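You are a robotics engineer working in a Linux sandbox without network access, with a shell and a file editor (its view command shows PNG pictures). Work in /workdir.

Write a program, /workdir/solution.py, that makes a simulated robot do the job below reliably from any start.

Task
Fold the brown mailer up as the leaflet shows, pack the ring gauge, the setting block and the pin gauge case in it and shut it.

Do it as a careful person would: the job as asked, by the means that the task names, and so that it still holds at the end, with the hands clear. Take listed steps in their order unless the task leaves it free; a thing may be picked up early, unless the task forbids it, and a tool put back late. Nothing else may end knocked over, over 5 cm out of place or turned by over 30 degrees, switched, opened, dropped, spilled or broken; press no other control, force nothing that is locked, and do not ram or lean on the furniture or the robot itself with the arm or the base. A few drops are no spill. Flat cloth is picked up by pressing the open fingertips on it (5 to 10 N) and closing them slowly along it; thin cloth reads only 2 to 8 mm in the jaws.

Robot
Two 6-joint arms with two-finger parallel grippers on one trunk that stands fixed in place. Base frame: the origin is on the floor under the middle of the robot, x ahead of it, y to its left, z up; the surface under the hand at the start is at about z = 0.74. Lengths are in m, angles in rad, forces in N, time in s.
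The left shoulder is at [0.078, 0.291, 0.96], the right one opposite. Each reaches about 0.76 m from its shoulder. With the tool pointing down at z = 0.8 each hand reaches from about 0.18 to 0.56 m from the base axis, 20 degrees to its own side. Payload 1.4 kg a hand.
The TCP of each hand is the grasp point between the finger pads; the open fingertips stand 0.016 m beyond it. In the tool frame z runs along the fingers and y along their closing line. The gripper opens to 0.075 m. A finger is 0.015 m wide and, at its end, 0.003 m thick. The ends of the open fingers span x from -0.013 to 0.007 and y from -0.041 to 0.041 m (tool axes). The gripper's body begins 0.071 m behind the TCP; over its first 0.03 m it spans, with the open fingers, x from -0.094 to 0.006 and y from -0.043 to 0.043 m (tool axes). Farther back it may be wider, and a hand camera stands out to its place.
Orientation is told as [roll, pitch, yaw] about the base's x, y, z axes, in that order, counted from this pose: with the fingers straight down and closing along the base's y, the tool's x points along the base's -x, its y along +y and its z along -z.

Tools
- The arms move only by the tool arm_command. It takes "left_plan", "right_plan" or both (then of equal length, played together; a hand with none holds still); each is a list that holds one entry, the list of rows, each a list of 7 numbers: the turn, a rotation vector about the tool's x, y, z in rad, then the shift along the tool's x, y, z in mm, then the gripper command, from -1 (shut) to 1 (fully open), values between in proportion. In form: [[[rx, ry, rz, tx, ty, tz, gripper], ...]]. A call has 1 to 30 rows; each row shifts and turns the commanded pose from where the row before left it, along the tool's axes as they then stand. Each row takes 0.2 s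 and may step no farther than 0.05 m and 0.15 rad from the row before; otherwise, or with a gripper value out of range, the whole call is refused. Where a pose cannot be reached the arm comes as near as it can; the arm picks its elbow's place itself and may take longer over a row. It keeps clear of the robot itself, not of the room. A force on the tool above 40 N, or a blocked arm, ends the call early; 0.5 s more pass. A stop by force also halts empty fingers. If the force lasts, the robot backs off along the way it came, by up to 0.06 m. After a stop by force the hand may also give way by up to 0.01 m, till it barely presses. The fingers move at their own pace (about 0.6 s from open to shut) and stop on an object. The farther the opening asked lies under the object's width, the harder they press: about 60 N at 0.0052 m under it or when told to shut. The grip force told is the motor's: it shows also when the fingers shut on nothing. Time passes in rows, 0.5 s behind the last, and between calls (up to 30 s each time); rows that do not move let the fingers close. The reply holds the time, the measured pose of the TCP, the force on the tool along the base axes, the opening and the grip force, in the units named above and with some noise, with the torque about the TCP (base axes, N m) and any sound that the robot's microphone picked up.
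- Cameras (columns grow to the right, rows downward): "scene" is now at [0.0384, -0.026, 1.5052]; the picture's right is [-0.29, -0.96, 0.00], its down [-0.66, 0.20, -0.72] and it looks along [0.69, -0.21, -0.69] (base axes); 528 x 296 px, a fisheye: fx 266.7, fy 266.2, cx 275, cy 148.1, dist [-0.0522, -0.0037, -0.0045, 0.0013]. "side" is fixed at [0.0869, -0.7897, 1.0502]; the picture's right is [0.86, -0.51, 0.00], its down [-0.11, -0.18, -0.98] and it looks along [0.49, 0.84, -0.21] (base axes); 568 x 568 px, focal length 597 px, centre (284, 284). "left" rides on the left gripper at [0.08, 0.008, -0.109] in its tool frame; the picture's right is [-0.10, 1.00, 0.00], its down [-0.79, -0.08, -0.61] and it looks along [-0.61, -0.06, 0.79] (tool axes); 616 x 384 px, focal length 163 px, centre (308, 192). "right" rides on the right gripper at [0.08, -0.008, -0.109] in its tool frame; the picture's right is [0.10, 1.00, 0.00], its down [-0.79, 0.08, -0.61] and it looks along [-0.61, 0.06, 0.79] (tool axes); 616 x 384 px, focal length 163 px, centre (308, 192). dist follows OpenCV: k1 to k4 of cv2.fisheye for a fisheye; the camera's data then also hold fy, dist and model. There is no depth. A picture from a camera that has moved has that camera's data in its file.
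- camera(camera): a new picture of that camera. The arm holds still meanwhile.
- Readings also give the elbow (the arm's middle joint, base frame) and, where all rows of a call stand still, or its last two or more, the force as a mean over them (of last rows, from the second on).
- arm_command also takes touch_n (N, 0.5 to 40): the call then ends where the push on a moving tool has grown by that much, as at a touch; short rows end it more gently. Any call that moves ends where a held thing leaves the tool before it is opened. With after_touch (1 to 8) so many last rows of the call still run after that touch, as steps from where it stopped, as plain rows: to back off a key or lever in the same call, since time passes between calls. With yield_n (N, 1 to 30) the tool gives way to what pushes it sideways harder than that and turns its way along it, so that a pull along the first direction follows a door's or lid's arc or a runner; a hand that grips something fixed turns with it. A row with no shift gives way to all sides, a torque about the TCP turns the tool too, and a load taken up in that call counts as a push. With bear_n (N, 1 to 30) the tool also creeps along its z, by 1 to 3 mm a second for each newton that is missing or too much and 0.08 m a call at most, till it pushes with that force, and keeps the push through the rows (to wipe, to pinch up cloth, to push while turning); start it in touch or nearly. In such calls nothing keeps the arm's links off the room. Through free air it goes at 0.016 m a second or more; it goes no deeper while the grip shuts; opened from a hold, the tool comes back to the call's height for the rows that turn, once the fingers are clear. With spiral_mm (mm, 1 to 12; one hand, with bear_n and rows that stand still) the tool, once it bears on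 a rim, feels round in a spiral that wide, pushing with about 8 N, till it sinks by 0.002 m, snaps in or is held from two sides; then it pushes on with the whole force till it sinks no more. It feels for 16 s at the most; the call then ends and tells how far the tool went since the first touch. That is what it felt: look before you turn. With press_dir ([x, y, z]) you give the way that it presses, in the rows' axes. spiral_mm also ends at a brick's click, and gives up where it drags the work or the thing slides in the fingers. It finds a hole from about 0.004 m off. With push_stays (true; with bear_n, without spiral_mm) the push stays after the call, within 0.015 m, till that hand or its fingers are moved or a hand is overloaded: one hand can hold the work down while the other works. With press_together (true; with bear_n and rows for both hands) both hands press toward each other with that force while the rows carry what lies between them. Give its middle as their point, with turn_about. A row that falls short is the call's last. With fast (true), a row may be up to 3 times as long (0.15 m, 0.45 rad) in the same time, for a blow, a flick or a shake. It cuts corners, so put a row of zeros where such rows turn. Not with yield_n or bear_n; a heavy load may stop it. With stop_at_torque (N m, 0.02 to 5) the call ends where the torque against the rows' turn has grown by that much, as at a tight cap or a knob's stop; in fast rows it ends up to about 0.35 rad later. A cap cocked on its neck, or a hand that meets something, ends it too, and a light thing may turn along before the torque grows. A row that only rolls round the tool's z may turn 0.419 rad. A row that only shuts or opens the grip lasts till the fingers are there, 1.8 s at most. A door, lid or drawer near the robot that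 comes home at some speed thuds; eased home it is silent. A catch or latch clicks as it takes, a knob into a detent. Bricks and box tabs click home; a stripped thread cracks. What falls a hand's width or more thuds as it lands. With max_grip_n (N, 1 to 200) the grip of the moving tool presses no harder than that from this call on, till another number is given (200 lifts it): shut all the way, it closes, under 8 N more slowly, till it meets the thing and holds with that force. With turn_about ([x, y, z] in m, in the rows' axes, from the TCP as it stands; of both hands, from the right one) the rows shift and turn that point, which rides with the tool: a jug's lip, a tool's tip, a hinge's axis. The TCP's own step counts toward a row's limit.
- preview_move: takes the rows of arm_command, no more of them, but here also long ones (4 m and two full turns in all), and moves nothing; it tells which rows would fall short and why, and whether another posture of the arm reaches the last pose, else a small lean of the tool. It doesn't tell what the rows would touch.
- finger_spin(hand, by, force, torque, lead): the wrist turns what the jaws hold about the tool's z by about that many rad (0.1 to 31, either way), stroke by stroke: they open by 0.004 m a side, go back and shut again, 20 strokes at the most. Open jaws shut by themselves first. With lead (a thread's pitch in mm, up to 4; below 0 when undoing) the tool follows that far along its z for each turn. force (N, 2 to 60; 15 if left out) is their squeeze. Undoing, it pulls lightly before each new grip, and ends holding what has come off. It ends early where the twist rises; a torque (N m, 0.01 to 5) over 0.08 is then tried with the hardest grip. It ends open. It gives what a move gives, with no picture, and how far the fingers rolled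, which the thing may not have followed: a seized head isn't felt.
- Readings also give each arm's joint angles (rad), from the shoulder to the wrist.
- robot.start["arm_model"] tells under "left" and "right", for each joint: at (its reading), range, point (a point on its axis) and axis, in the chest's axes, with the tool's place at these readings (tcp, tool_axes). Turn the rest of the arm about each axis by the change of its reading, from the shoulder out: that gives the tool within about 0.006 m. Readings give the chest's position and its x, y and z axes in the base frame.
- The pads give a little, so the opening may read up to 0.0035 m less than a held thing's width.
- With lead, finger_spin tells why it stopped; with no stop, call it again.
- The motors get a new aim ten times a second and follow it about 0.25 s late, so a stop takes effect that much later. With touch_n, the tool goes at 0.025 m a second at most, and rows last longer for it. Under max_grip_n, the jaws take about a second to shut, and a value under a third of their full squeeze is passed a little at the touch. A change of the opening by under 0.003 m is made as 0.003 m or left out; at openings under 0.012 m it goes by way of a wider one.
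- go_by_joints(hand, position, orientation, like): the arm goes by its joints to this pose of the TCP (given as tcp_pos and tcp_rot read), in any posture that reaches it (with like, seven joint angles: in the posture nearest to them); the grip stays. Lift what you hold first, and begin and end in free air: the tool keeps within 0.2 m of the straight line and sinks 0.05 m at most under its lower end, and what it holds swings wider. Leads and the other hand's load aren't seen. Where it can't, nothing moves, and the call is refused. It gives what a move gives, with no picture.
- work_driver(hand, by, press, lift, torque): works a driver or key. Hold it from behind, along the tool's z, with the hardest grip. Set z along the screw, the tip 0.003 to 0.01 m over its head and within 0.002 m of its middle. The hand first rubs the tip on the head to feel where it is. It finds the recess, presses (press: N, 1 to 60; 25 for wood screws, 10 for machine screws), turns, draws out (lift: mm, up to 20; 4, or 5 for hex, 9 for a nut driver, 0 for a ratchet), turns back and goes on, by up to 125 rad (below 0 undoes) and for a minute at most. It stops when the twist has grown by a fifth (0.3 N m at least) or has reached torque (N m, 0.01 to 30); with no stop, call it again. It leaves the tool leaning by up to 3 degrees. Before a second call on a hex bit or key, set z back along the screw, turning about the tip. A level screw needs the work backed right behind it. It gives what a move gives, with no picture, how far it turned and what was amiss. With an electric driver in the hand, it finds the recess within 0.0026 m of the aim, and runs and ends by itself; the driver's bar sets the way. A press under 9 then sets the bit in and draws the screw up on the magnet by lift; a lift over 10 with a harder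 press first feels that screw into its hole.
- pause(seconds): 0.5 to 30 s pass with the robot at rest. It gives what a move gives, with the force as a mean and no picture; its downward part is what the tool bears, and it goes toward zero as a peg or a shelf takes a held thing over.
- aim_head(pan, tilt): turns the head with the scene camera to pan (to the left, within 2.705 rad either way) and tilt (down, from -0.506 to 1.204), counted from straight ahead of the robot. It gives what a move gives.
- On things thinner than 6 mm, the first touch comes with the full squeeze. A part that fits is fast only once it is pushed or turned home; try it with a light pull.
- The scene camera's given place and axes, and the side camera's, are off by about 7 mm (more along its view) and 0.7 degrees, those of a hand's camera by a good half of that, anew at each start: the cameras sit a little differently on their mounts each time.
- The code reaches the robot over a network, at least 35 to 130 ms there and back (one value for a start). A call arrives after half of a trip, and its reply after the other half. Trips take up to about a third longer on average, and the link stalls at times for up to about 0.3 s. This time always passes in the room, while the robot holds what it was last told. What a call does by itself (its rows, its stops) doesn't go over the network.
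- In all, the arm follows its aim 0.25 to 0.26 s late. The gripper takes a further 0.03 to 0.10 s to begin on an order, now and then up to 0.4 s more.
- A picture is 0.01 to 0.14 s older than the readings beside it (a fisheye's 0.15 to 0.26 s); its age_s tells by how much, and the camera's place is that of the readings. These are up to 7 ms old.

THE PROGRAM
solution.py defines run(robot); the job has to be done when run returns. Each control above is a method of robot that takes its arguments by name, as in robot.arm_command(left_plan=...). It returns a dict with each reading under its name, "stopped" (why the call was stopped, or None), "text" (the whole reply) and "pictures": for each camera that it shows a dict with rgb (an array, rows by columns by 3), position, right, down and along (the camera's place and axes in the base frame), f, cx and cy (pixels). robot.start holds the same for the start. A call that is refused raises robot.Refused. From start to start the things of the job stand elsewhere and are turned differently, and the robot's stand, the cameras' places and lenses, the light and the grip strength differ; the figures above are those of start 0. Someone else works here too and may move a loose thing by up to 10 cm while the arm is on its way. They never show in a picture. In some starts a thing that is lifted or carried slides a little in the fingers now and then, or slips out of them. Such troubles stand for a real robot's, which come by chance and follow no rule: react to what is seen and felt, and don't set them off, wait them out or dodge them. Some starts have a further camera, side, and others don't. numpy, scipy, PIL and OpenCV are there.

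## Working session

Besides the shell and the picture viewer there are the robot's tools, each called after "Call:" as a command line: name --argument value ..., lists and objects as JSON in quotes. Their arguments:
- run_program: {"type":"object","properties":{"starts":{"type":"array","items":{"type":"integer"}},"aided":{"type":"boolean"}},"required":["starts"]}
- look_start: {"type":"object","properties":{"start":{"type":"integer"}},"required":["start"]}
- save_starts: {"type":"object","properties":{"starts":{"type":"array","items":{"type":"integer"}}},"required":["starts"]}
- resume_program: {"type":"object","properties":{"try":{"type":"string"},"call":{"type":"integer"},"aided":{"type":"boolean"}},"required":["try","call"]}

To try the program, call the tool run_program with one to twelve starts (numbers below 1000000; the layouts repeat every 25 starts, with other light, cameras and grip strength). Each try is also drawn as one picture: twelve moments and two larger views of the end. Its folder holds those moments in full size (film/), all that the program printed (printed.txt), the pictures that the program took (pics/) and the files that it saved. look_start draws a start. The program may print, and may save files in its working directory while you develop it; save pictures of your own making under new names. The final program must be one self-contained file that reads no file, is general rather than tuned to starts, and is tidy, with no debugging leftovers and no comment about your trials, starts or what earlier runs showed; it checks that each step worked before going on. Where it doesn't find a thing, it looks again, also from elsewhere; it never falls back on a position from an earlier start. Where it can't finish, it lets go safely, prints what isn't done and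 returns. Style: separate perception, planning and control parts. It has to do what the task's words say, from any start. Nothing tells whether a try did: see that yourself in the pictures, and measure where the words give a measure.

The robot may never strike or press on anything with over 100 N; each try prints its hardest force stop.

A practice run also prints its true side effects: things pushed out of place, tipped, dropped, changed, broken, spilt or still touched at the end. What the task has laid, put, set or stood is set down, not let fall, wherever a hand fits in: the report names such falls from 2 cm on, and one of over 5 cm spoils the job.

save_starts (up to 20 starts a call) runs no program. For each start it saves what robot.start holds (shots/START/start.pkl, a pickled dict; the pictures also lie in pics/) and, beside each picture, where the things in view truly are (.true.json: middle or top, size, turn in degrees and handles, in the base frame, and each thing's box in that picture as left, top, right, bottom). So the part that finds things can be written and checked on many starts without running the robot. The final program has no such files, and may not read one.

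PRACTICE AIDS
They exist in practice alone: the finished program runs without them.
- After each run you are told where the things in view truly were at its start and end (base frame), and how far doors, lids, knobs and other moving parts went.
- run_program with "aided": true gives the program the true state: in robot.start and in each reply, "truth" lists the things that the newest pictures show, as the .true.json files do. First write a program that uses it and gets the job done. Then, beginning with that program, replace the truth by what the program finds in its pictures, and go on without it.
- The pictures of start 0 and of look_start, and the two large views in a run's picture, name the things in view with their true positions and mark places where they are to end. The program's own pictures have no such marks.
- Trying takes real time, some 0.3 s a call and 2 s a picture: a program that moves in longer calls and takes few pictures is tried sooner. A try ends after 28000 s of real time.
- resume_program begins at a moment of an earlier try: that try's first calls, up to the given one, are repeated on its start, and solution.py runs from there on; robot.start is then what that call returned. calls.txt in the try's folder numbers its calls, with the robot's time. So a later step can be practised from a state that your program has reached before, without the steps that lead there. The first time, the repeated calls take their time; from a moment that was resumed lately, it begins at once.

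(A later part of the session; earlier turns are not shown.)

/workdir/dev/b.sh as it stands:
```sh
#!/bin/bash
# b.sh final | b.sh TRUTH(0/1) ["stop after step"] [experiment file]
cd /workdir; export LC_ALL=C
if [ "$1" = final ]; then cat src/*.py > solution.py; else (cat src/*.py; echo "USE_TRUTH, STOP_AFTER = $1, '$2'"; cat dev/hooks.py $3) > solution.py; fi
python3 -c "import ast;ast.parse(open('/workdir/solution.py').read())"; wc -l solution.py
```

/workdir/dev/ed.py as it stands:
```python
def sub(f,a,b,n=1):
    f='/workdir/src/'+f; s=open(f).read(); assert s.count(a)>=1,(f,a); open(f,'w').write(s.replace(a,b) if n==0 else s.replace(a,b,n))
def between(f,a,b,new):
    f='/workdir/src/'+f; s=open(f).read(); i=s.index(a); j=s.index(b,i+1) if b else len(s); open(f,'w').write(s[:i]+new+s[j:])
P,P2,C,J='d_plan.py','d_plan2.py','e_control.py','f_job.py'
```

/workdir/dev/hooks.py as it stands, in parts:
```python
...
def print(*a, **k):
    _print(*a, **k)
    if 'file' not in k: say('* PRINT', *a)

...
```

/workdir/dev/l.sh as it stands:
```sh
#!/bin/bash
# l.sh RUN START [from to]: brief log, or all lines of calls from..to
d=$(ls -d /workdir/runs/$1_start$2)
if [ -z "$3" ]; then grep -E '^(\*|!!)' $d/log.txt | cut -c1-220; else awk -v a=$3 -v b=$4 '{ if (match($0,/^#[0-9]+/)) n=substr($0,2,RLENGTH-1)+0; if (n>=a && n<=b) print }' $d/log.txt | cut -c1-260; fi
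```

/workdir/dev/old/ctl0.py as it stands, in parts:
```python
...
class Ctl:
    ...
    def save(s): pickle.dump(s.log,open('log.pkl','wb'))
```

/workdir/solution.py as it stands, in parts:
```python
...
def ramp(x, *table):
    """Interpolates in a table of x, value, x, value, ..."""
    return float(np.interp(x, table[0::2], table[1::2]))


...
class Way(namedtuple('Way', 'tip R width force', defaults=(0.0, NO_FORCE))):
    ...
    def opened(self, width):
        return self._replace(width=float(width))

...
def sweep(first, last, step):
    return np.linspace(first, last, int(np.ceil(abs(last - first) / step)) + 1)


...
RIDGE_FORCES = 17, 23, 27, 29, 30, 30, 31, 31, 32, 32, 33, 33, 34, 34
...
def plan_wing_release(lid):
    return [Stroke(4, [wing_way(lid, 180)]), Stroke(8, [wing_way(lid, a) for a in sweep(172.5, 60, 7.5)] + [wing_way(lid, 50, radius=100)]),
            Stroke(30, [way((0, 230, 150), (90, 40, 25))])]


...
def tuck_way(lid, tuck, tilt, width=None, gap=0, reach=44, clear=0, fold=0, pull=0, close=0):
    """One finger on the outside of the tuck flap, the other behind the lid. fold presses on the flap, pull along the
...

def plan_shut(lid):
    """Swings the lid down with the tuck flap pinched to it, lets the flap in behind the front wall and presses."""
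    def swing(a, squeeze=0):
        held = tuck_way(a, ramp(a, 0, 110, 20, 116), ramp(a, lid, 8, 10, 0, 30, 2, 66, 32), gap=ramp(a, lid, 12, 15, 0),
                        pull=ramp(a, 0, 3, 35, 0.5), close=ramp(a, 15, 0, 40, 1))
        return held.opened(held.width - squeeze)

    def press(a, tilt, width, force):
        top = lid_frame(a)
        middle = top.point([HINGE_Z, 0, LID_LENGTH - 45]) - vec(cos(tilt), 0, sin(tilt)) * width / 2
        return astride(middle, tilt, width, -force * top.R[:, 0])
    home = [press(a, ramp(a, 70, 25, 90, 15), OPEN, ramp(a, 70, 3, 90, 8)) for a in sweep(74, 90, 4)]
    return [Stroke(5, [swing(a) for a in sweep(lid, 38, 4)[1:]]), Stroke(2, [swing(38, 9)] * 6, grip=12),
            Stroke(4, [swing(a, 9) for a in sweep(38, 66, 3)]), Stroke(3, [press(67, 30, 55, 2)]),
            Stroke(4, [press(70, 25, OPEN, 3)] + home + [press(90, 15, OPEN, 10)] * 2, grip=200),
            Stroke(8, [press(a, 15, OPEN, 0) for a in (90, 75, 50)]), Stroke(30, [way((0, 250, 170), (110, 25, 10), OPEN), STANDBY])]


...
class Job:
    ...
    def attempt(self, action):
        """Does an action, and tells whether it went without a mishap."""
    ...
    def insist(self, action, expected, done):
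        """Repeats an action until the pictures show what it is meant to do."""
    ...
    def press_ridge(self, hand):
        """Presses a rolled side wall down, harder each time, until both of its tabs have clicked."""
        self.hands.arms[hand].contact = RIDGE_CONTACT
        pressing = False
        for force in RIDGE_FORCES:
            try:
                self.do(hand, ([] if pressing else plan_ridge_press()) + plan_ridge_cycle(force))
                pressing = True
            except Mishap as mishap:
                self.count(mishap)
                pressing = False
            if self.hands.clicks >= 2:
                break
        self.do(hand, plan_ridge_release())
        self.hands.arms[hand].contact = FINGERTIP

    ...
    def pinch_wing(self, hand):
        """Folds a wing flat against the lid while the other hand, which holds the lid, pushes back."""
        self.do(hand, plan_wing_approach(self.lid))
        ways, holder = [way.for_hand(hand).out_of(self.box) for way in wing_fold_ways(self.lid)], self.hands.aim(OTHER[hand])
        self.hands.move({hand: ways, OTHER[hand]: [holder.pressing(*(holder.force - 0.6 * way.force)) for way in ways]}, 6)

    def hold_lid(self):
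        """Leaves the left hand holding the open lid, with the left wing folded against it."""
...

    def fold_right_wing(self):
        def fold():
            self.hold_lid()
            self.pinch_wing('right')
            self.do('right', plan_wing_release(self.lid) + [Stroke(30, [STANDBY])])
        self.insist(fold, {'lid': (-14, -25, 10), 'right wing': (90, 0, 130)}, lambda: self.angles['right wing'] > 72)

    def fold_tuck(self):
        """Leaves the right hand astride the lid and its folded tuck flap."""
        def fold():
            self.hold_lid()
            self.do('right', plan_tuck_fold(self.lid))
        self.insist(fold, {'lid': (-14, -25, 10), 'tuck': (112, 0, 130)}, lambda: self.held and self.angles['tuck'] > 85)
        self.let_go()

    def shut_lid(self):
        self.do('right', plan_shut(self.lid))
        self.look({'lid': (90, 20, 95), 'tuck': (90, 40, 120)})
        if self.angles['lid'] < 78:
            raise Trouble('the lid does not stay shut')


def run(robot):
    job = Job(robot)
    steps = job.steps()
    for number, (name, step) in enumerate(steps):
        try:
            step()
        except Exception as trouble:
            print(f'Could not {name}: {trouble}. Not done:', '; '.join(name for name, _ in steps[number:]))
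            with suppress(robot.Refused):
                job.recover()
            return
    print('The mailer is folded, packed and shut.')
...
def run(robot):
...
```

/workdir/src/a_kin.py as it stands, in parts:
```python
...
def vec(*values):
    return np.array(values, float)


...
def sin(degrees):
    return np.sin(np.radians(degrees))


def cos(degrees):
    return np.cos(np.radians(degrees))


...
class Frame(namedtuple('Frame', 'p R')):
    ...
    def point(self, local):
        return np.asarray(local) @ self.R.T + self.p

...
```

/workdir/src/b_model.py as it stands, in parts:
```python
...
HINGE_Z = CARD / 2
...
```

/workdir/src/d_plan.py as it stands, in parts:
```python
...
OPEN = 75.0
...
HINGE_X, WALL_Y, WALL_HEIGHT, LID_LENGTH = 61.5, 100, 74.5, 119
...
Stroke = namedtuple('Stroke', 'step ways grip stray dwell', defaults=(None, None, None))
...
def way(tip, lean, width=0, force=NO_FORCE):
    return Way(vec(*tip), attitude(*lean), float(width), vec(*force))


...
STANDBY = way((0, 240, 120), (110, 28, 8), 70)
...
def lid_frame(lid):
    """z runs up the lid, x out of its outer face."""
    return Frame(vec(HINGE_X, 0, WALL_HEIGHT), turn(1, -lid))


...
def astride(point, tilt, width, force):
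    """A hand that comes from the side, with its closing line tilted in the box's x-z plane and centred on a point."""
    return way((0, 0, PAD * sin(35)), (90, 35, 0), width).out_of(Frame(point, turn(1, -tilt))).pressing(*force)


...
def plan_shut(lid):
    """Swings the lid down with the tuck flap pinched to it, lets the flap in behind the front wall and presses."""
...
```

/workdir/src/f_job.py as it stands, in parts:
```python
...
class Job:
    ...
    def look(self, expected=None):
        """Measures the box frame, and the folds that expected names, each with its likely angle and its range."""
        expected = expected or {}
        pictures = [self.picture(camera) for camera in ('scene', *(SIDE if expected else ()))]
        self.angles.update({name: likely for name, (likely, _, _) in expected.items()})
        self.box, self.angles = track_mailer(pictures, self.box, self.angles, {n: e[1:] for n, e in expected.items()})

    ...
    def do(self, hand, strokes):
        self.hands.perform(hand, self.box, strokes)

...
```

```bash
cd /workdir; for s in 25 26; do ls runs/123_start$s/pics | grep png | tail -3; done; python3 - <<'EOF'
from PIL import Image
import glob
W=Image.new('RGB',(1500,760))
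for r,s in enumerate((25,26)):
    fs=sorted(glob.glob(f'/workdir/runs/123_start{s}/pics/*.png'))[-3:]
    for c,f in enumerate(fs):
        im=Image.open(f).convert('RGB')
        box=(195,110,335,216) if 'scene' in f else (208,60,408,212)
        W.paste(im.crop(box).resize((500,380),Image.LANCZOS),(c*500,r*380))
W.save('/tmp/a.png')
EOF
n=$(grep "== lock the right" runs/123_start74/log.txt | grep -oE "at [0-9]+" | cut -c4-); dev/l.sh 123 74 $((n+14)) $((n+52)) | cut -c1-150;  n=$(grep "== fold the right wing" runs/123_start74/log.txt | grep -oE "at [0-9]+" | cut -c4-); dev/l.sh 123 74 $((n-20)) $((n+28)) | sed -E 's/ (setting|ring|pin)=\([^)]*\)//g'
```

```text
587_scene.png
588_left.png
589_right.png
562_scene.png
563_left.png
564_right.png
#373 | r15 (-2 -268 18) e(0 1 0) F(-3 2 2) w0
#374 | r3 (-2 -230 16) e(-2 2 0) F(3 -3 -2) w0   >> Rt=3
#375 | r26 (-2 -113 102) e(-2 1 -3) F(-3 -2 0) w75   >> Rfe=90 Rbe=90 Ro=90 Rt=9 Ri=40
#376 | r12 (-2 -85 50) e(-6 -7 -7) F(1 2 3) w66   >> Rfe=89 Rbe=89 Ro=87 Rt=14 Ri=121
#377 | r17 (6 -100 18) e(-10 -1 3) F(-2 1 6) w9   >> Rfe=90 Rbe=90 Ro=90 Rt=58 box=(395 9 -3)
#378 | r4 (12 -104 21) e(-7 4 1) F(-3 0 1) w30   >> Rt=46 Ri=122
#379 | r7 (38 -110 28) e(-5 8 0) F(3 3 -1) w36   >> Rt=42 Ri=123
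#380 | r8 (38 -110 17) e(-3 8 1) F(-1 1 14) w36   >> Ro=89 Rt=60 Ri=107
#381 | r15 (38 -110 17) e(-3 8 0) F(-1 -2 19) w9   >> Ro=90 Rt=71 Ri=109
#382 | r7 (38 -110 17) e(-3 7 0) F(-2 -2 22) w9
#383 | r17 (38 -110 17) e(-2 8 -1) F(0 1 20) w16   >> Rt=82 Ri=98
!! #383 ['heard: click, click']
#384 | r7 (38 -110 30) e(-4 2 -3) F(0 -1 -3) w40   >> Rt=83 Ri=96
#385 | r11 (-20 -98 105) e(-3 0 1) F(4 2 0) w40   >> F=89
#386 | r16 (0 -240 120) e(-3 1 -2) F(-3 1 -1) w70   >> B=89 Li=86
* look #389 4s box (395 9 -3) err(-2 0 1) Rfe=98/90? Ro=90/90? Rt=96/83 Ri=91/96?
* == press the left side wall home (resume at 389; 1551 s real)
#390 | r16 (-20 -100 110) e(-2 2 0) F(-2 -3 0) w39
#391 | r10 (5 -100 26) e(-3 0 -3) F(0 1 2) w20
#392 | r9 (5 -100 26) e(-5 -1 -3) F(2 1 14) w9   >> Ri=97
#393 | l8 (3 99 28) e(-4 3 -8) F(-1 0 0) w34   >> Lt=93 Li=87
#394 | l10 (38 110 28) e(-3 1 -4) F(0 -1 0) w37
#395 | l8 (38 110 17) e(-3 0 -2) F(-2 1 17) w37   >> Lt=94 Li=86
#396 | l15 (38 110 17) e(-3 -8 -3) F(-3 4 19) w9
#397 | l7 (38 110 17) e(-4 -8 -3) F(-2 2 24) w9
#398 | l17 (38 110 17) e(-2 -7 -2) F(-1 -1 21) w16
#399 | l7 (38 110 30) e(-3 -2 -3) F(1 -3 -3) w40
#400 | l11 (-20 98 105) e(-2 1 -2) F(2 -1 -1) w40
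#401 | l16 (0 240 120) e(0 -1 -3) F(-2 0 0) w70
* == pack the setting block (resume at 401; 1622 s real)
#402 | r8 (5 -100 28) e(-4 0 -4) F(0 1 0) w34   >> Rt=82
#403 | r9 (-20 -98 105) e(-2 1 0) F(1 1 -2) w34
#404 | r16 (0 -240 120) e(-2 1 -1) F(-2 0 0) w70
* look #405 2s box (395 9 -3) err(-2 0 1)
#406 | l13 (-34 335 265) e(0 1 -3) F(1 0 0) w0 | r13 (-10 -354 265) e(-1 1 -2) F(-4 1 -2) w0
* locate setting block (502 372 56) err (0 -1 0)
#409 | l13 (90 356 64) e(0 1 -3) F(0 0 1) w58
#483 | l12 (-34 335 265) e(1 3 -3) F(-1 0 -1) w0 | r12 (-10 -354 265) e(-2 2 -1) F(-3 0 -1) w0
* tray scene pin gauge case (-4 -53 -4) true (-8 -52 180)
* locate pin gauge case (386 -44 -6) err (2 -3 -3)
* == fold the left wing in (resume at 484; 1808 s real)
#485 | l13 (0 240 120) e(3 -1 -1) F(-3 -1 0) w70 | r13 (0 -240 120) e(-5 1 -3) F(1 0 0) w70
* look #488 3s box (396 10 -3) err(-2 -1 1) Lid=-15/-19? T=-1/0?
#489 | r10 (117 -130 244) e(-2 2 -1) F(-5 1 -3) w74
#490 | r7 (117 -58 222) e(-3 1 -3) F(0 -1 0) w74
#491 | r15 (89 -58 222) e(-3 0 -2) F(3 0 12) w2   >> Lid=-9 Lt=93 T=10 box=(396 9 -2)
* look #494 3s box (396 9 -2) err(0 2 0) Lid=-5/-9 T=12/10 Rt=90/82
#495 | l11 (107 136 102) e(-2 -2 -1) F(-6 -1 1) w24   >> B=90 Lid=-10 T=11
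#496 | l3 (87 136 107) e(0 -1 -3) F(8 2 -1) w24   >> Lw=5
#497 | l29 (69 60 112) e(-1 3 -2) F(-4 4 0) w6 | r29 (87 -60 222) e(0 -1 -4) F(1 0 8) w2   >> F=90 B=91 Lid=-13 Lw=172 T=15 box=(397 8 -3)
#498 | l5 (69 60 112) e(-1 4 -7) F(-3 6 15) w5   >> Lid=-14 T=16
#499 | r6 (89 -58 222) e(5 3 4) F(0 0 0) w30   >> Lid=-15 T=3 box=(397 8 -2)
#500 | r11 (86 -190 224) e(-3 0 -2) F(1 -1 0) w75   >> box=(397 7 -2)
* look #503 3s box (397 7 -2) err(-2 1 0) Lid=-12/-15 T=12/3 Rt=90/82?
* == fold the right wing in (resume at 503; 1874 s real)
#504 | r13 (107 -136 102) e(-5 3 0) F(-7 1 1) w24   >>
#505 | r3 (87 -136 107) e(-1 2 -3) F(5 -2 -3) w24   >> Rw=12
#506 | l29 (69 63 112) e(4 6 -7) F(0 4 13) w5 | r29 (69 -60 112) e(-5 1 -2) F(-2 -2 2) w0   >> Ri=98 Rw=144 box=(407 3 4)
#507 | r1 (69 -60 112) e(-5 1 -2) F(-2 -1 0) w0
#508 | r24 (23 -159 123) e(-3 1 -1) F(3 0 -2) w50   >> B=90 Rw=83
#509 | r7 (0 -230 150) e(-2 1 2) F(3 0 0) w0
#510 | r5 (0 -240 120) e(-3 2 -1) F(-5 1 0) w70
* look #513 3s box (407 3 4) err(-2 2 0) Lid=-16/-15 T=12/3 Rw=82/83? Rt=90/82
* == fold the tuck flap (resume at 513; 1925 s real)
#514 | r15 (132 0 240) e(-2 2 11) F(1 -1 2) w9
#515 | r25 (74 0 195) e(0 1 -9) F(0 1 2) w56   >> Lid=-14 T=121 box=(406 3 4)
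#517 pic left   >> box=(406 2 4)
* look #518 3s box (406 2 4) err(-1 3 0) Lid=-11/-14 T=120/121 Rt=90/82
#519 | l5 (69 60 112) e(-2 3 -2) F(4 5 0) w5   >> box=(407 -1 6)
#520 | l24 (23 159 123) e(-2 0 -3) F(2 1 -1) w50   >> Li=87 Lw=135
#521 | l7 (0 230 150) e(0 -2 -1) F(1 1 0) w0
#522 | l13 (-17 45 151) e(0 -1 -3) F(-1 4 -1) w0
#523 | l5 (30 45 139) e(0 0 -3) F(-2 3 1) w0
#524 | l14 (28 100 140) e(0 22 -5) F(0 -2 -2) w0 a(4 0 3)   >> Rt=81
#525 | l8 (-17 72 151) e(-1 0 -4) F(2 -1 -1) w0
#526 | l14 (0 240 120) e(-1 0 -2) F(-5 0 0) w70
* look #529 3s box (407 -1 6) err(-3 1 1) Lw=95/135 Rt=90/81
* == shut the lid (resume at 529; 2004 s real)
#530 | r26 (-9 0 137) e(7 5 12) F(3 1 4) w47   >> B=91 Lid=30 Rt=82 Ri=97 Rw=87 Lw=103 T=113
#531 | r8 (-9 0 137) e(-3 5 7) F(-2 -1 1) w34   >> Lid=42 Rw=88 Lt=92 T=111 box=(408 -1 6)
!! #531 ['stopped in row 8 (right hand): the held thing left the tool; the commanded pose is now the measured one']
```

View /tmp/a.png

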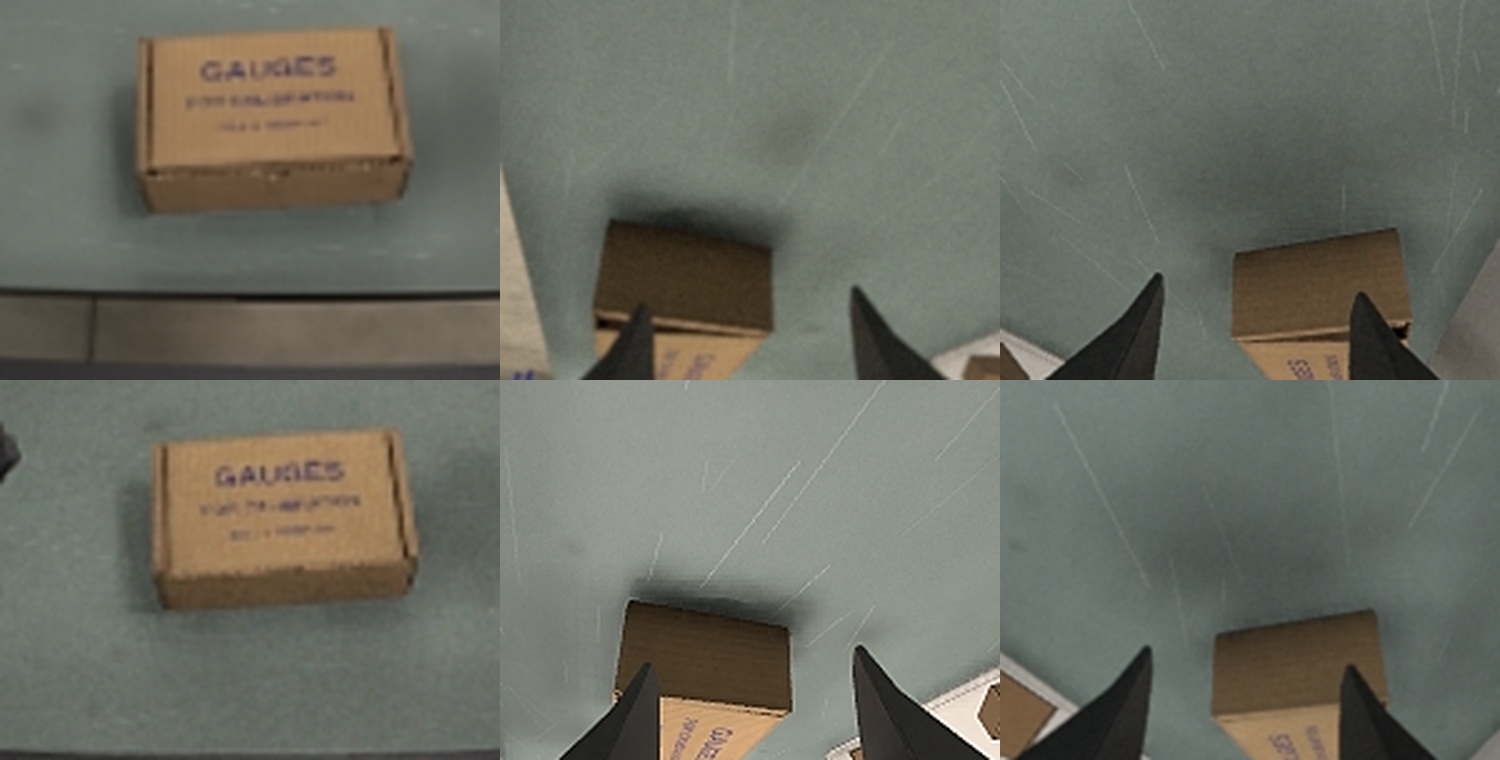

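```bash
cd /workdir; cat > /tmp/x_lid.py <<'EOF'

def experiment(job):
    global FINE
    FINE = True
    def press(a, tilt, width, force):
        top = lid_frame(a)
        middle = top.point([HINGE_Z, 0, LID_LENGTH - 45]) - vec(cos(tilt), 0, sin(tilt)) * width / 2
        return astride(middle, tilt, width, -force * top.R[:, 0])
    def low():
        job.do('left', [Stroke(30, [way((30, 215, 90), (170, 60, 10), OPEN), way((30, 190, 48), (180, 76, 8), OPEN)])])
        job.look({'lid': (88, 20, 95)})
        job.do('left', [Stroke(30, [way((30, 215, 90), (170, 60, 10), OPEN), STANDBY])])
    job.do('right', plan_shut(job.lid))
    low()
    for dwell in (5, 12, 25):
        job.do('right', [Stroke(30, [way((0, 250, 170), (110, 25, 10), OPEN), press(50, 15, OPEN, 0)]),
                         Stroke(6, [press(75, 15, OPEN, 0), press(90, 15, OPEN, 0), press(90, 15, OPEN, 10)], dwell=dwell),
                         Stroke(8, [press(a, 15, OPEN, 0) for a in (90, 75, 50)]), Stroke(30, [way((0, 250, 170), (110, 25, 10), OPEN), STANDBY])])
        low()
    job.robot.pause(seconds=30); job.robot.pause(seconds=30)
    job.look({'lid': (88, 20, 95)})
EOF
dev/b.sh 0 "" /tmp/x_lid.py; sed -n 1,222p src/c_see.py | head -0; cat src/c_see3.py
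```

```text
2137 solution.py


# ----------------------------------------------------------------------------------------------------------------
# Perception: the mailer's pose and folds
# ----------------------------------------------------------------------------------------------------------------

def branch(name):
    """A panel and all that hang on it."""
    return [name] + [part for child in FLAT if PANELS[child].parent == name for part in branch(child)]


def card_evidence(tint, light):
    return 0.5 * np.clip(1 - 2 * tint.sum(-1) / TABLE_TINT.sum(), -1, 1)


def mailer_parts(box, angles, names=PANELS):
    frames = panel_frames(box, angles)
    return [(frames[name], PANELS[name].solid) for name in names]


def mailer_window(picture, box, stride, spare=0):
    space = Solid.prism(rectangle(-170 - spare, 350 + spare, -290 - spare, 290 + spare), 0, 280)
    return Window(picture, box.point(space.corners), stride, card_evidence)


def fit_box(window, box, angles, size, halvings):
    def score(pose):
        return window.score(window.draw(mailer_parts(flat_frame(*pose), angles)))
    return flat_frame(*climb(score, flat_pose(box), vec(1, 1, 0.4) * size, halvings))


def refind_mailer(picture, box, angles):
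    """The box frame that it was, or a rough new one if the picture shows the mailer well away from there."""
    window = mailer_window(picture, box, 3, 120)

    def cover(frame):
        return window.evidence @ (window.draw(mailer_parts(frame, angles))[1] > 0)
    found = flat_frame(*climb(lambda pose: cover(flat_frame(*pose)), flat_pose(box), vec(24, 24, 8), 3))
    return found if cover(found) > 1.15 * max(cover(box), 0) else box


def track_mailer(pictures, box, angles, loose):
    """Fits the box frame and the folds to pictures, the head's first, beginning with what is expected. loose gives
    the range of each fold that may be far from its expected angle."""
    box, angles = refind_mailer(pictures[0], box, angles), dict(angles)
    windows = [mailer_window(picture, box, 4 if picture.camera in SIDE else 1) for picture in pictures]

    def fit_fold(name, tries):
        moving = branch(name)
        rest = [window.draw(mailer_parts(box, angles, [n for n in PANELS if n not in moving])) for window in windows]

        def score(angle):
            placed = mailer_parts(box, {**angles, name: angle}, moving)
            return sum(window.score(window.draw(placed, under)) for window, under in zip(windows, rest))
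        angles[name] = climb(lambda angle: score(angle[0]), vec(max(tries, key=score)), [2], 2)[0]
    for wide in (True, False):
        for name, (low, high) in loose.items():
            fit_fold(name, np.arange(low, high + 1, 3.0) if wide else [angles[name]])
        box = fit_box(windows[0], box, angles, 4 if wide else 2, 3)
    return box, angles
```

Call:
resume_program --try "123_start25" --call 542 --aided true

```text
start 25: the program ran to its end; ended at 1296 s after 50 calls; force stops 0; side effects: none; picture: runs/124_start25/film.png
truly, at the start (base frame, m): brown mailer middle [0.406, -0.031, 0.741], turned -68.0 degrees; ring gauge middle [0.526, 0.323, 0.748], turned -11.0 degrees; brown mailer inside top [0.409, -0.029, 0.743], turned -68.0 degrees; setting block middle [0.338, 0.318, 0.748], turned -43.0 degrees; pin gauge case middle [0.623, -0.305, 0.748], turned 59.0 degrees; brown mailer front wall middle [0.315, -0.067, 0.741], turned to 0.0 degrees (shut 90.0, open 0.0); brown mailer left inner wall middle [0.323, 0.172, 0.741], turned to 0.0 degrees (shut 90.0, open 0.0); brown mailer left wall top middle [0.338, 0.136, 0.741], turned to 0.0 degrees (shut 90.0, open 0.0); brown mailer right front ear middle [0.364, -0.185, 0.741], turned to -0.0 degrees (shut 90.0, open 0.0); brown mailer left outer wall middle [0.353, 0.099, 0.741], turned to 0.0 degrees (shut 90.0, open 0.0); brown mailer left back ear middle [0.447, 0.124, 0.741], turned to 0.0 degrees (shut 90.0, open 0.0); brown mailer right outer wall middle [0.458, -0.16, 0.741], turned to -0.0 degrees (shut 90.0, open 0.0); brown mailer left front ear middle [0.268, 0.051, 0.741], turned to -0.0 degrees (shut 90.0, open 0.0); brown mailer right wall top middle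 [0.474, -0.197, 0.741], turned to 0.0 degrees (shut 90.0, open 0.0); brown mailer left lid wing middle [0.541, 0.154, 0.741], turned to 0.0 degrees (shut 90.0, open 0.0); brown mailer back wall middle [0.496, 0.007, 0.741], turned to -0.0 degrees (shut 90.0, open 0.0)
truly, at the end (base frame, m): brown mailer middle [0.385, 0.002, 0.741], turned -87.0 degrees; ring gauge middle [0.376, 0.047, 0.751], turned -6.0 degrees; brown mailer inside top [0.389, 0.003, 0.743], turned -87.0 degrees; setting block middle [0.393, -0.001, 0.751], turned -1.0 degrees; brown mailer right wall top middle [0.391, -0.098, 0.815], turned to 89.2 degrees (shut 90.0, open 0.0); brown mailer left wall top middle [0.38, 0.102, 0.814], turned to 90.6 degrees (shut 90.0, open 0.0); brown mailer right outer wall middle [0.391, -0.101, 0.778], turned to 89.6 degrees (shut 90.0, open 0.0); brown mailer right inner wall middle [0.391, -0.094, 0.779], turned to 90.2 degrees (shut 90.0, open 0.0); brown mailer right front ear middle [0.357, -0.1, 0.777], turned to 89.6 degrees (shut 90.0, open 0.0); brown mailer right lid wing middle [0.391, -0.088, 0.788], turned to 93.5 degrees (shut 90.0, open 0.0); brown mailer right back ear middle [0.424, -0.096, 0.776], turned to 89.6 degrees (shut 90.0, open 0.0); brown mailer left outer wall middle [0.379, 0.106, 0.778], turned to 89.6 degrees (shut 90.0, open 0.0); brown mailer left lid wing middle [0.38, 0.095, 0.788], turned to 89.3 degrees (shut 90.0, open 0.0); brown mailer left front ear middle [0.346, 0.1, 0.777], turned to 89.6 degrees (shut 90.0, open 0.0); brown mailer left inner wall middle [0.38, 0.099, 0.778], turned to 88.8 degrees (shut 90.0, open 0.0); brown mailer left back ear middle [0.413, 0.104, 0.776], turned to 89.6 degrees (shut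 90.0, open 0.0)
truly, parts that move: brown mailer front wall turns from 90 (shut) to 0 (open) degrees: 0 at the start, 0 to 144.5 on the way, 89.5 at the end; brown mailer left inner wall turns from 90 (shut) to 0 (open) degrees: 0 at the start, -0.1 to 111.9 on the way, 88.8 at the end; brown mailer left wall top turns from 90 (shut) to 0 (open) degrees: 0 at the start, -0.7 to 92.3 on the way, 90.6 at the end; brown mailer right front ear turns from 90 (shut) to 0 (open) degrees: -0 at the start, -18.3 to 172 on the way, 89.6 at the end; brown mailer left outer wall turns from 90 (shut) to 0 (open) degrees: 0 at the start, -0.7 to 90.5 on the way, 89.6 at the end; brown mailer left back ear turns from 90 (shut) to 0 (open) degrees: 0 at the start, -26.6 to 172 on the way, 89.6 at the end; brown mailer right outer wall turns from 90 (shut) to 0 (open) degrees: -0 at the start, -3.9 to 90.4 on the way, 89.6 at the end; brown mailer left front ear turns from 90 (shut) to 0 (open) degrees: -0 at the start, -18.3 to 172 on the way, 89.6 at the end
DONE
```

```bash
cd /workdir; sed -E 's/ (setting|ring|pin)=\([^)]*\)//g' runs/124_start25/log.txt | grep -E "look|Lid=|!!" | cut -c1-170; python3 - <<'EOF'
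from PIL import Image
import glob
fs=sorted(glob.glob('/workdir/runs/124_start25/pics/*left.png'))[-5:]
print(fs)
W=Image.new('RGB',(1232,384))
W.paste(Image.open(fs[0]),(0,0)); W.paste(Image.open(fs[3]),(616,0))
W.save('/tmp/a.png')
EOF
```

```text
#543 | r26 (-9 0 137) e(6 0 10) F(2 1 3) w48   >> F=89.6 B=91.1 Lfe=89.6 Lbe=89.6 Lo=89.6 Lt=91.0 Li=88.2 Lw=86.7 Rfe=89.6 Ro=89.6 Rt=89.6 Rbe=89.6 Ri=89.9 Lid=28.9 T=120
#544 | r8 (-9 0 137) e(9 -1 11) F(-1 -1 2) w38   >> B=91.0 Lt=90.9 Lw=86.9 Rt=89.5 Lid=29.4 T=130.3 box=(379 -1 3)
!! #544 ['stopped in row 4 (right hand): the held thing left the tool; the commanded pose is now the measured one']
#547 | r10 (-9 0 137) e(8 0 10) F(-1 -4 4) w38   >> B=91.1 Lid=29.4 T=129.7
#548 | r21 (-28 0 96) e(5 3 9) F(-2 -1 5) w41   >> B=90.9 Lt=90.8 Lw=88.7 Rfe=89.5 Rt=89.4 Ri=90.0 Lid=59.4 T=133.1 box=(378 -1 2)
#549 | r3 (-32 0 94) e(5 2 7) F(-2 -3 2) w55   >> B=91.1 Rfe=89.6 Lid=59.0 T=119.5
#550 | r14 (-50 0 70) e(-3 -4 -3) F(-3 -3 12) w75   >> F=89.4 B=90.8 Lw=89.3 Ri=90.1 Lid=91.5 T=88.2
#551 | r12 (-32 0 117) e(2 0 1) F(1 2 -2) w75   >> B=90.7 Lid=84.6 T=94.6
* look #556 2s box (378 -1 2) err(0 0 1) Lid=90/85? T=112/95?
#559 | r14 (-50 0 70) e(-1 -3 -3) F(-5 -4 16) w75   >> Lt=90.7 Rt=89.3 Lid=91.5 T=88.1
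#561 | r12 (-32 0 117) e(2 -1 0) F(-1 -1 -2) w75   >> Lid=84.0 T=95.2
* look #566 2s box (378 -1 2) err(0 0 1) Lid=89/84? T=112/95?
#569 | r14 (-50 0 70) e(-1 -2 -3) F(-3 -2 12) w75   >> B=90.8 Rfe=89.6 Lid=91.5 T=88.2
#571 | r12 (-32 0 117) e(2 -1 2) F(0 2 -1) w75   >> Lid=88.1 T=91.5
* look #576 2s box (378 -1 2) err(-2 1 1) Lid=91/88? T=112/92?
#579 | r14 (-50 0 70) e(-1 -3 -3) F(-2 -2 15) w75   >> Rfe=89.6 Lid=91.5 T=88.1
#581 | r12 (-32 0 117) e(2 -1 2) F(0 1 -1) w75   >> Lid=88.2 T=91.5
* look #586 2s box (378 -1 2) err(-1 0 1) Lid=91/88? T=112/92?
* look #592 2s box (378 -1 2) err(-1 0 1) Lid=93/88? T=112/92?
* end 592 F=90 B=91 Lfe=90 Lbe=90 Lo=90 Lt=91 Li=89 Lw=89 Rfe=90 Ro=90 Rt=89 Rbe=90 Ri=90 Lid=88 T=92 Rw=94
['/workdir/runs/124_start25/pics/613_left.png', '/workdir/runs/124_start25/pics/623_left.png', '/workdir/runs/124_start25/pics/633_left.png', '/workdir/runs/124_start25/pics/643_left.png', '/workdir/runs/124_start25/pics/650_left.png']
```

View /tmp/a.png

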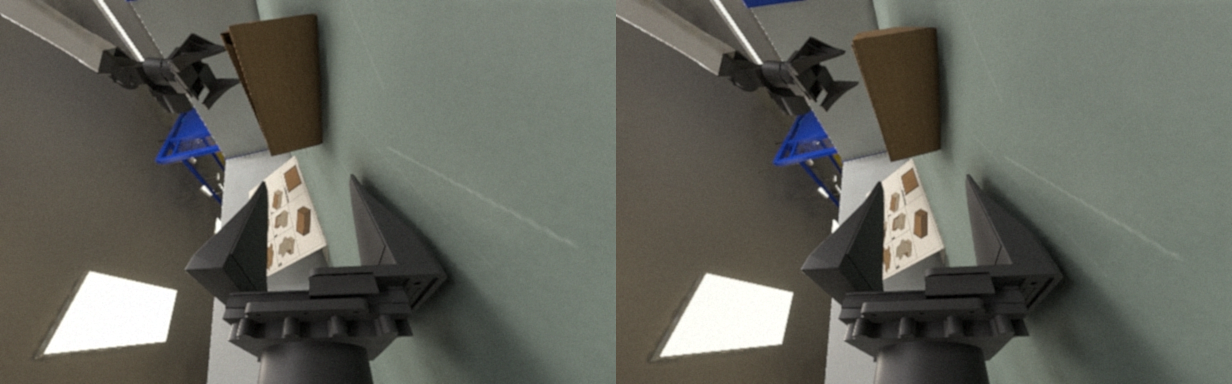

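```bash
cd /workdir; PYTHONPATH=dev python3 - <<'EOF'
from ed import *
between(P, "def plan_shut(lid):", None, '''def on_shut_lid(lid, tilt, width, force):
    top = lid_frame(lid)
    middle = top.point([HINGE_Z, 0, LID_LENGTH - 45]) - vec(cos(tilt), 0, sin(tilt)) * width / 2
    return astride(middle, tilt, width, -force * top.R[:, 0])


def plan_lid_press(approach):
    """Presses the lid home and keeps it there until its crease has set."""
    beside, above = way((0, 250, 170), (110, 25, 10), OPEN), [on_shut_lid(a, 15, OPEN, 0) for a in (50, 75, 90)]
    home = [on_shut_lid(a, ramp(a, 70, 25, 90, 15), OPEN, ramp(a, 70, 3, 90, 8)) for a in (70, *sweep(74, 90, 4))]
    return [*[Stroke(30, [beside, above[0]])] * approach,
            Stroke(4, home + [on_shut_lid(90, 15, OPEN, 10)] * 2, grip=200, dwell=18),
            Stroke(8, above[::-1]), Stroke(30, [beside, STANDBY])]


def plan_shut(lid):
    """Swings the lid down with the tuck flap pinched to it, lets the flap in behind the front wall and presses."""
    def swing(a, squeeze=0):
        held = tuck_way(a, ramp(a, 0, 110, 20, 116), ramp(a, lid, 8, 10, 0, 30, 2, 66, 32), gap=ramp(a, lid, 12, 15, 0),
                        pull=ramp(a, 0, 3, 35, 0.5), close=ramp(a, 15, 0, 40, 1))
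        return held.opened(held.width - squeeze)
    return [Stroke(5, [swing(a) for a in sweep(lid, 38, 4)[1:]]), Stroke(2, [swing(38, 9)] * 6, grip=12),
            Stroke(4, [swing(a, 9) for a in sweep(38, 66, 3)]), Stroke(3, [on_shut_lid(67, 30, 55, 2)]),
            *plan_lid_press(False)]
''')
between(J, "    def shut_lid(self):", "def run(robot):", '''    def shut_lid(self):
        shut = {'lid': (90, 20, 95), 'tuck': (90, 40, 120)}
        self.attempt(lambda: self.do('right', plan_shut(self.lid)))
        self.look(shut)
        if self.angles['lid'] < 85:
            self.insist(lambda: self.do('right', plan_lid_press(True)), shut, lambda: self.angles['lid'] >= 85)


''')
between(J, "    def fold_right_wing(self):", "    def fold_tuck(self):", '''    def fold_right_wing(self):
        """Folds the wing a little past square, where it keeps the tuck flap from being folded too far."""
        def fold():
            self.hold_lid()
            self.pinch_wing('right')
            self.robot.pause(seconds=3)
            self.do('right', plan_wing_release(self.lid) + [Stroke(30, [STANDBY])])
        self.insist(fold, {'lid': (-14, -25, 10), 'right wing': (95, 0, 130)}, lambda: self.angles['right wing'] > 89)

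''')
sub(J, '''harder each time, until both of its tabs have clicked."""''', '''harder each time, until both of its tabs have clicked, and once more."""''')
sub(J, """        for force in RIDGE_FORCES:
            try:""", """        for force in RIDGE_FORCES:
            locked = self.hands.clicks >= 2
            try:""")
sub(J, """            if self.hands.clicks >= 2:
                break""", """            if locked:
                break""")
EOF
cat src/c_see.py; dev/b.sh final; python3 -m pyflakes solution.py; awk 'length>120' solution.py | wc -l; awk 'length>130' solution.py | wc -l
```

```text
# ----------------------------------------------------------------------------------------------------------------
# Perception: pictures
# ----------------------------------------------------------------------------------------------------------------

TABLE_TINT = vec(-0.255, -0.215)        # log(red / green) and log(green / blue), counted from those of the card
GREY_TINT = vec(-0.18, -0.245)


class Picture:
    """One picture, with its camera's lens and pose in the table frame and the robot's readings."""

    def __init__(self, camera, data, reply):
        self.camera, self.reply = camera, reply
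        self.told = self.frame = Frame(to_table(data['position']), np.c_[data['right'], data['down'], data['along']])
        self.focal, self.centre = vec(data['f'], data.get('fy', data['f'])), vec(data['cx'], data['cy']) - 0.5
        self.fisheye = np.array(data['dist']) if data.get('model') == 'fisheye' else None
        logs = np.log(cv2.GaussianBlur(np.asarray(data['rgb'], np.float32), (0, 0), 0.6) + 4)
        self.light = logs.mean(2)
        self.tint = logs[..., :2] - logs[..., 1:]
        self.robot = [(flat_frame(0, 0, 0), BEAM)]

    def card_tint(self):
        red, blue = np.moveaxis(self.tint, -1, 0)
        brown = (red > 0.07) & (red < 0.28) & (blue > 0.18) & (blue < 0.42) & (self.light > 4.2)
        if brown.sum() < 500:
            raise Trouble(f'the {self.camera} camera shows no brown card')
        return np.median(self.tint[brown], 0)

    def brownness(self):
        """1 on card and 0 on the table or anything grey."""
        return 1 - self.tint.sum(2) / TABLE_TINT.sum()

    def bend(self, angle):
        return angle * np.polyval([*self.fisheye[::-1], 1], angle ** 2)

    def project(self, points, frame=None):
        local = (frame or self.frame).local(points)
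        if self.fisheye is None:
            return self.centre + self.focal * local[..., :2] / np.maximum(local[..., 2:], 1)
        off = np.linalg.norm(local[..., :2], axis=-1, keepdims=True) + 1e-9
        return self.centre + self.focal * local[..., :2] / off * self.bend(np.arctan2(off, local[..., 2:]))

    def rays(self, pixels):
        flat = (pixels - self.centre) / self.focal
        if self.fisheye is not None:
            off, angles = np.linalg.norm(flat, axis=-1, keepdims=True) + 1e-9, np.linspace(0, 1.4, 281)
            flat = flat / off * np.tan(np.interp(off, self.bend(angles), angles))
        rays = np.concatenate([flat, np.ones_like(flat[..., :1])], -1) @ self.frame.R.T
        return rays / np.linalg.norm(rays, axis=-1, keepdims=True)

    def nearness(self, frame, solid, rays):
        """One over the distance at which rays (3 by n) meet a solid; 0 where they miss it."""
        room = -(solid.planes[:, :3] @ frame.local(self.frame.p) + solid.planes[:, 3]) + 1e-6
        limits = (solid.planes[:, :3] @ frame.R.T / room[:, None]).astype(np.float32)
        enter = (limits[room < 0] @ rays).min(0, initial=1)
        return enter * (enter > (limits[room > 0] @ rays).max(0, initial=0))

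    def robot_nearness(self, rays):
        return np.max([self.nearness(frame, solid, rays) for frame, solid in self.robot], 0)

    def shows(self, points):
        """Which points lie in the picture and not behind the robot."""
        offsets = points.reshape(-1, 3) - self.frame.p
        pixels = self.project(points.reshape(-1, 3))
        inside = ((pixels > 2) & (pixels < np.array(self.light.shape[::-1]) - 3)).all(1)
        rays = offsets / np.linalg.norm(offsets, axis=1, keepdims=True)
        clear = self.robot_nearness(rays.T.astype(np.float32)) == 0
        return (inside & clear & (offsets @ self.frame.R[:, 2] > 20)).reshape(points.shape[:-1])

    def sample(self, image, pixels):
        return map_coordinates(image, [pixels[..., 1], pixels[..., 0]], order=1, mode='nearest')

    def from_above(self, points):
        """Tint, brightness and visibility at a grid of points."""
        pixels = self.project(points)
        tint = np.stack([self.sample(self.tint[..., k], pixels) for k in (0, 1)], -1)
        return tint, self.sample(self.light, pixels), self.shows(points)


def table_grid(x0, x1, y0, y1, spacing, z=0):
    return np.stack(np.broadcast_arrays(np.arange(x0, x1, spacing)[:, None], np.arange(y0, y1, spacing), float(z)), -1)


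def best_match(evidence, grid, template, yaws, allowed=True):
    """Slides a template, a function of points in its own frame, over a map; gives the best score and pose."""
    spacing = grid[1, 0, 0] - grid[0, 0, 0]
    found = []
    for yaw in yaws:
        scores = cv2.filter2D(evidence.astype(np.float32), -1, template(yaw, spacing), borderType=cv2.BORDER_CONSTANT)
        scores *= allowed
        found.append((scores.max(), *grid[np.unravel_index(scores.argmax(), scores.shape)][:2], yaw))
    return max(found)[0], vec(*max(found)[1:])


def footprint(distance, reach, rim=0):
    """A template that averages over a shape, less the average over a rim around it."""
    def template(yaw, spacing):
        half = spacing * int(reach / spacing)
        outside = distance(table_grid(-half, half + 1, -half, half + 1, spacing, HINGE_Z) @ turn(2, yaw))
        inner, border = outside <= 0, (outside > spacing) & (outside < spacing + rim)
        return (inner / inner.sum() - border / max(border.sum(), 1)).astype(np.float32)
    return template


# ----------------------------------------------------------------------------------------------------------------
# Perception: the flat blank, and the calibration of cameras and arms against it
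# ----------------------------------------------------------------------------------------------------------------

def find_blank(picture):
    """The rough pose of the flat blank, or None."""
    grid = table_grid(0, 950, -700, 700, 6)
    tint, _, shown = picture.from_above(grid)
    evidence = shown * np.clip(1 - np.linalg.norm(tint, axis=-1) / 0.16, -1, 1)
    score, pose = best_match(evidence, grid, footprint(blank_distance, 345), np.arange(-90, 91, 3))
    return flat_frame(*pose) if score > 0.3 else None


def outline_offsets(picture, points, outward, reach):
    """Seeks the card's edge across the expected outline. Gives the pixels found, the search directions, and which
    of them are real edges."""
    pixels = picture.project(points)
    along = picture.project(points + np.cross(outward, [0, 0, 1])) - pixels
    across = along[:, ::-1] * [1, -1] / (np.linalg.norm(along, axis=1, keepdims=True) + 1e-9)
    across *= np.sign(((picture.project(points + outward) - pixels) * across).sum(1, keepdims=True))
    steps = np.arange(-reach - 2, reach + 2.1, 0.5)
    brown = picture.sample(picture.brownness().clip(0, 1.1), pixels[:, None] + across[:, None] * steps[:, None])
    drop = brown[:, :-6] - brown[:, 6:]
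    peak, rows = drop.argmax(1).clip(1, drop.shape[1] - 2), np.arange(len(drop))
    a, b, c = (drop[rows, peak + k] for k in (-1, 0, 1))
    offset = steps[peak + 3] + 0.5 * np.clip(0.5 * (a - c) / (a - 2 * b + c - 1e-9), -1, 1)
    return pixels + across * offset[:, None], across, (b > 0.4) & (b >= np.maximum(a, c))


def camera_from_blank(picture, blank, pivot, doubt):
    """Fits the camera's pose to the outline of the flat blank. The camera is moved with the frame pivot, by about
    doubt (six numbers). Gives that frame's pose on the blank and its covariance, or None."""
    points, outward, mount = blank.point(OUTLINE), OUTWARD @ blank.R.T, pivot.inverse().then(picture.frame)
    shown = picture.shows(points) & picture.shows(points + 8 * outward)
    points, outward, change = points[shown], outward[shown], np.zeros(6)
    for reach in (24, 18, 12, 8, 5, 3, 3) if picture.camera in SIDE else (8, 5, 3, 2, 2):
        pixels, across, real = outline_offsets(picture, points, outward, reach)
        if real.sum() < 40:
            return None

        def misses(change):
            seen = picture.project(points[real], pivot.then(nudge(change)).then(mount))
            return np.r_[((seen - pixels[real]) * across[real]).sum(1), change / doubt]
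        fit = least_squares(misses, change, loss='cauchy', f_scale=max(0.5, reach / 5), x_scale=doubt)
        change = fit.x
        picture.frame = pivot.then(nudge(change)).then(mount)
    if (np.abs(fit.fun[:-6]) < 1).sum() < 0.45 * len(points):
        return None
    return blank.inverse().then(pivot).then(nudge(change)), 4 * np.linalg.inv(fit.jac.T @ fit.jac)


class Calibration:
    """What the readings miss: offsets of the joints, and how each camera sits on its mount."""

    JOINT_SAG, JOINT_DOUBT = vec(0, -0.7, 0.8, -0.6, 0.3, 0), vec(0.6, 1.2, 1.9, 2.9, 1.7, 2.3)
    MOUNT_DOUBT, HEAD_DOUBT = vec(2.6, 2.6, 4, 0.35, 0.35, 0.35), vec(5, 5, 9, 0.45, 0.45, 0.45)
    PLAY = np.diag(vec(1.5, 1.5, 1.5, 0.4, 0.4, 0.4) ** 2)

    def __init__(self):
        self.offsets = {hand: self.JOINT_SAG for hand in SIDE}
        self.mounts = {camera: np.zeros(6) for camera in (*SIDE, 'scene')}
        self.tints = {}
        self.sights = []

    def forget(self):
        self.sights = []

    def sound(self):
        """Whether enough pictures of both hands have gone into it."""
        return all(sum(picture.camera == hand for picture, _, _ in self.sights) >= 5 for hand in SIDE)

    def carrier(self, picture):
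        """The frame that the camera rides on: the hand's TCP, or the head camera's told pose."""
        camera = picture.camera
        if camera not in SIDE:
            return picture.told
        return forward(camera, read_joints(picture.reply, camera) + self.offsets[camera])

    def correct(self, picture):
        """Gives the picture its true camera pose and the robot's outline."""
        camera, reply = picture.camera, picture.reply
        mount = (read_tcp(reply, camera) if camera in SIDE else picture.told).inverse().then(picture.told)
        picture.frame = self.carrier(picture).then(nudge(self.mounts[camera])).then(mount)
        for hand in SIDE:
            q = read_joints(reply, hand) + self.offsets[hand]
            picture.robot += robot_solids(hand, q, 1000 * reply[hand + '_width'], hand != camera)
        if camera not in self.tints:
            self.tints[camera] = picture.card_tint()
        picture.tint -= self.tints[camera]
        return picture

    def learn(self, picture, blank):
        """Takes in one picture of the flat blank, and gives the blank's pose as all pictures so far tell it."""
        pivot = self.carrier(picture).then(nudge(self.mounts[picture.camera]))
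        in_hand = picture.camera in SIDE
        sight = camera_from_blank(picture, blank, pivot, vec(15, 15, 15, 4, 4, 4) if in_hand else self.HEAD_DOUBT * 2)
        if sight is None:
            return blank
        weights = np.linalg.inv(np.linalg.cholesky(sight[1] + self.PLAY * (1 if in_hand else 1e-4)))
        self.sights.append((picture, sight[0], weights))
        usual = np.r_[self.JOINT_SAG, self.JOINT_SAG, np.zeros(18)]
        doubts = np.r_[self.JOINT_DOUBT, self.JOINT_DOUBT, self.MOUNT_DOUBT, self.MOUNT_DOUBT, self.HEAD_DOUBT]

        def misses(values):
            self.offsets = dict(zip(self.offsets, values[:12].reshape(2, 6)))
            self.mounts = dict(zip(self.mounts, values[12:30].reshape(3, 6)))
            found = [(values[:30] - usual) / doubts]
            for picture, seen, weights in self.sights:
                told = self.carrier(picture).then(nudge(self.mounts[picture.camera]))
                error = flat_frame(*values[30:]).then(seen).inverse().then(told)
                found.append(weights @ np.r_[error.p, np.degrees(cv2.Rodrigues(error.R)[0].ravel())])
            return np.concatenate(found)
        guess = np.concatenate([*self.offsets.values(), *self.mounts.values(), flat_pose(blank)])
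        values = least_squares(misses, guess, loss='soft_l1', f_scale=1.5, ftol=1e-4).x
        misses(values)
        return flat_frame(*values[30:])
1996 solution.py
47
17
python3.13: No module named pyflakes
```

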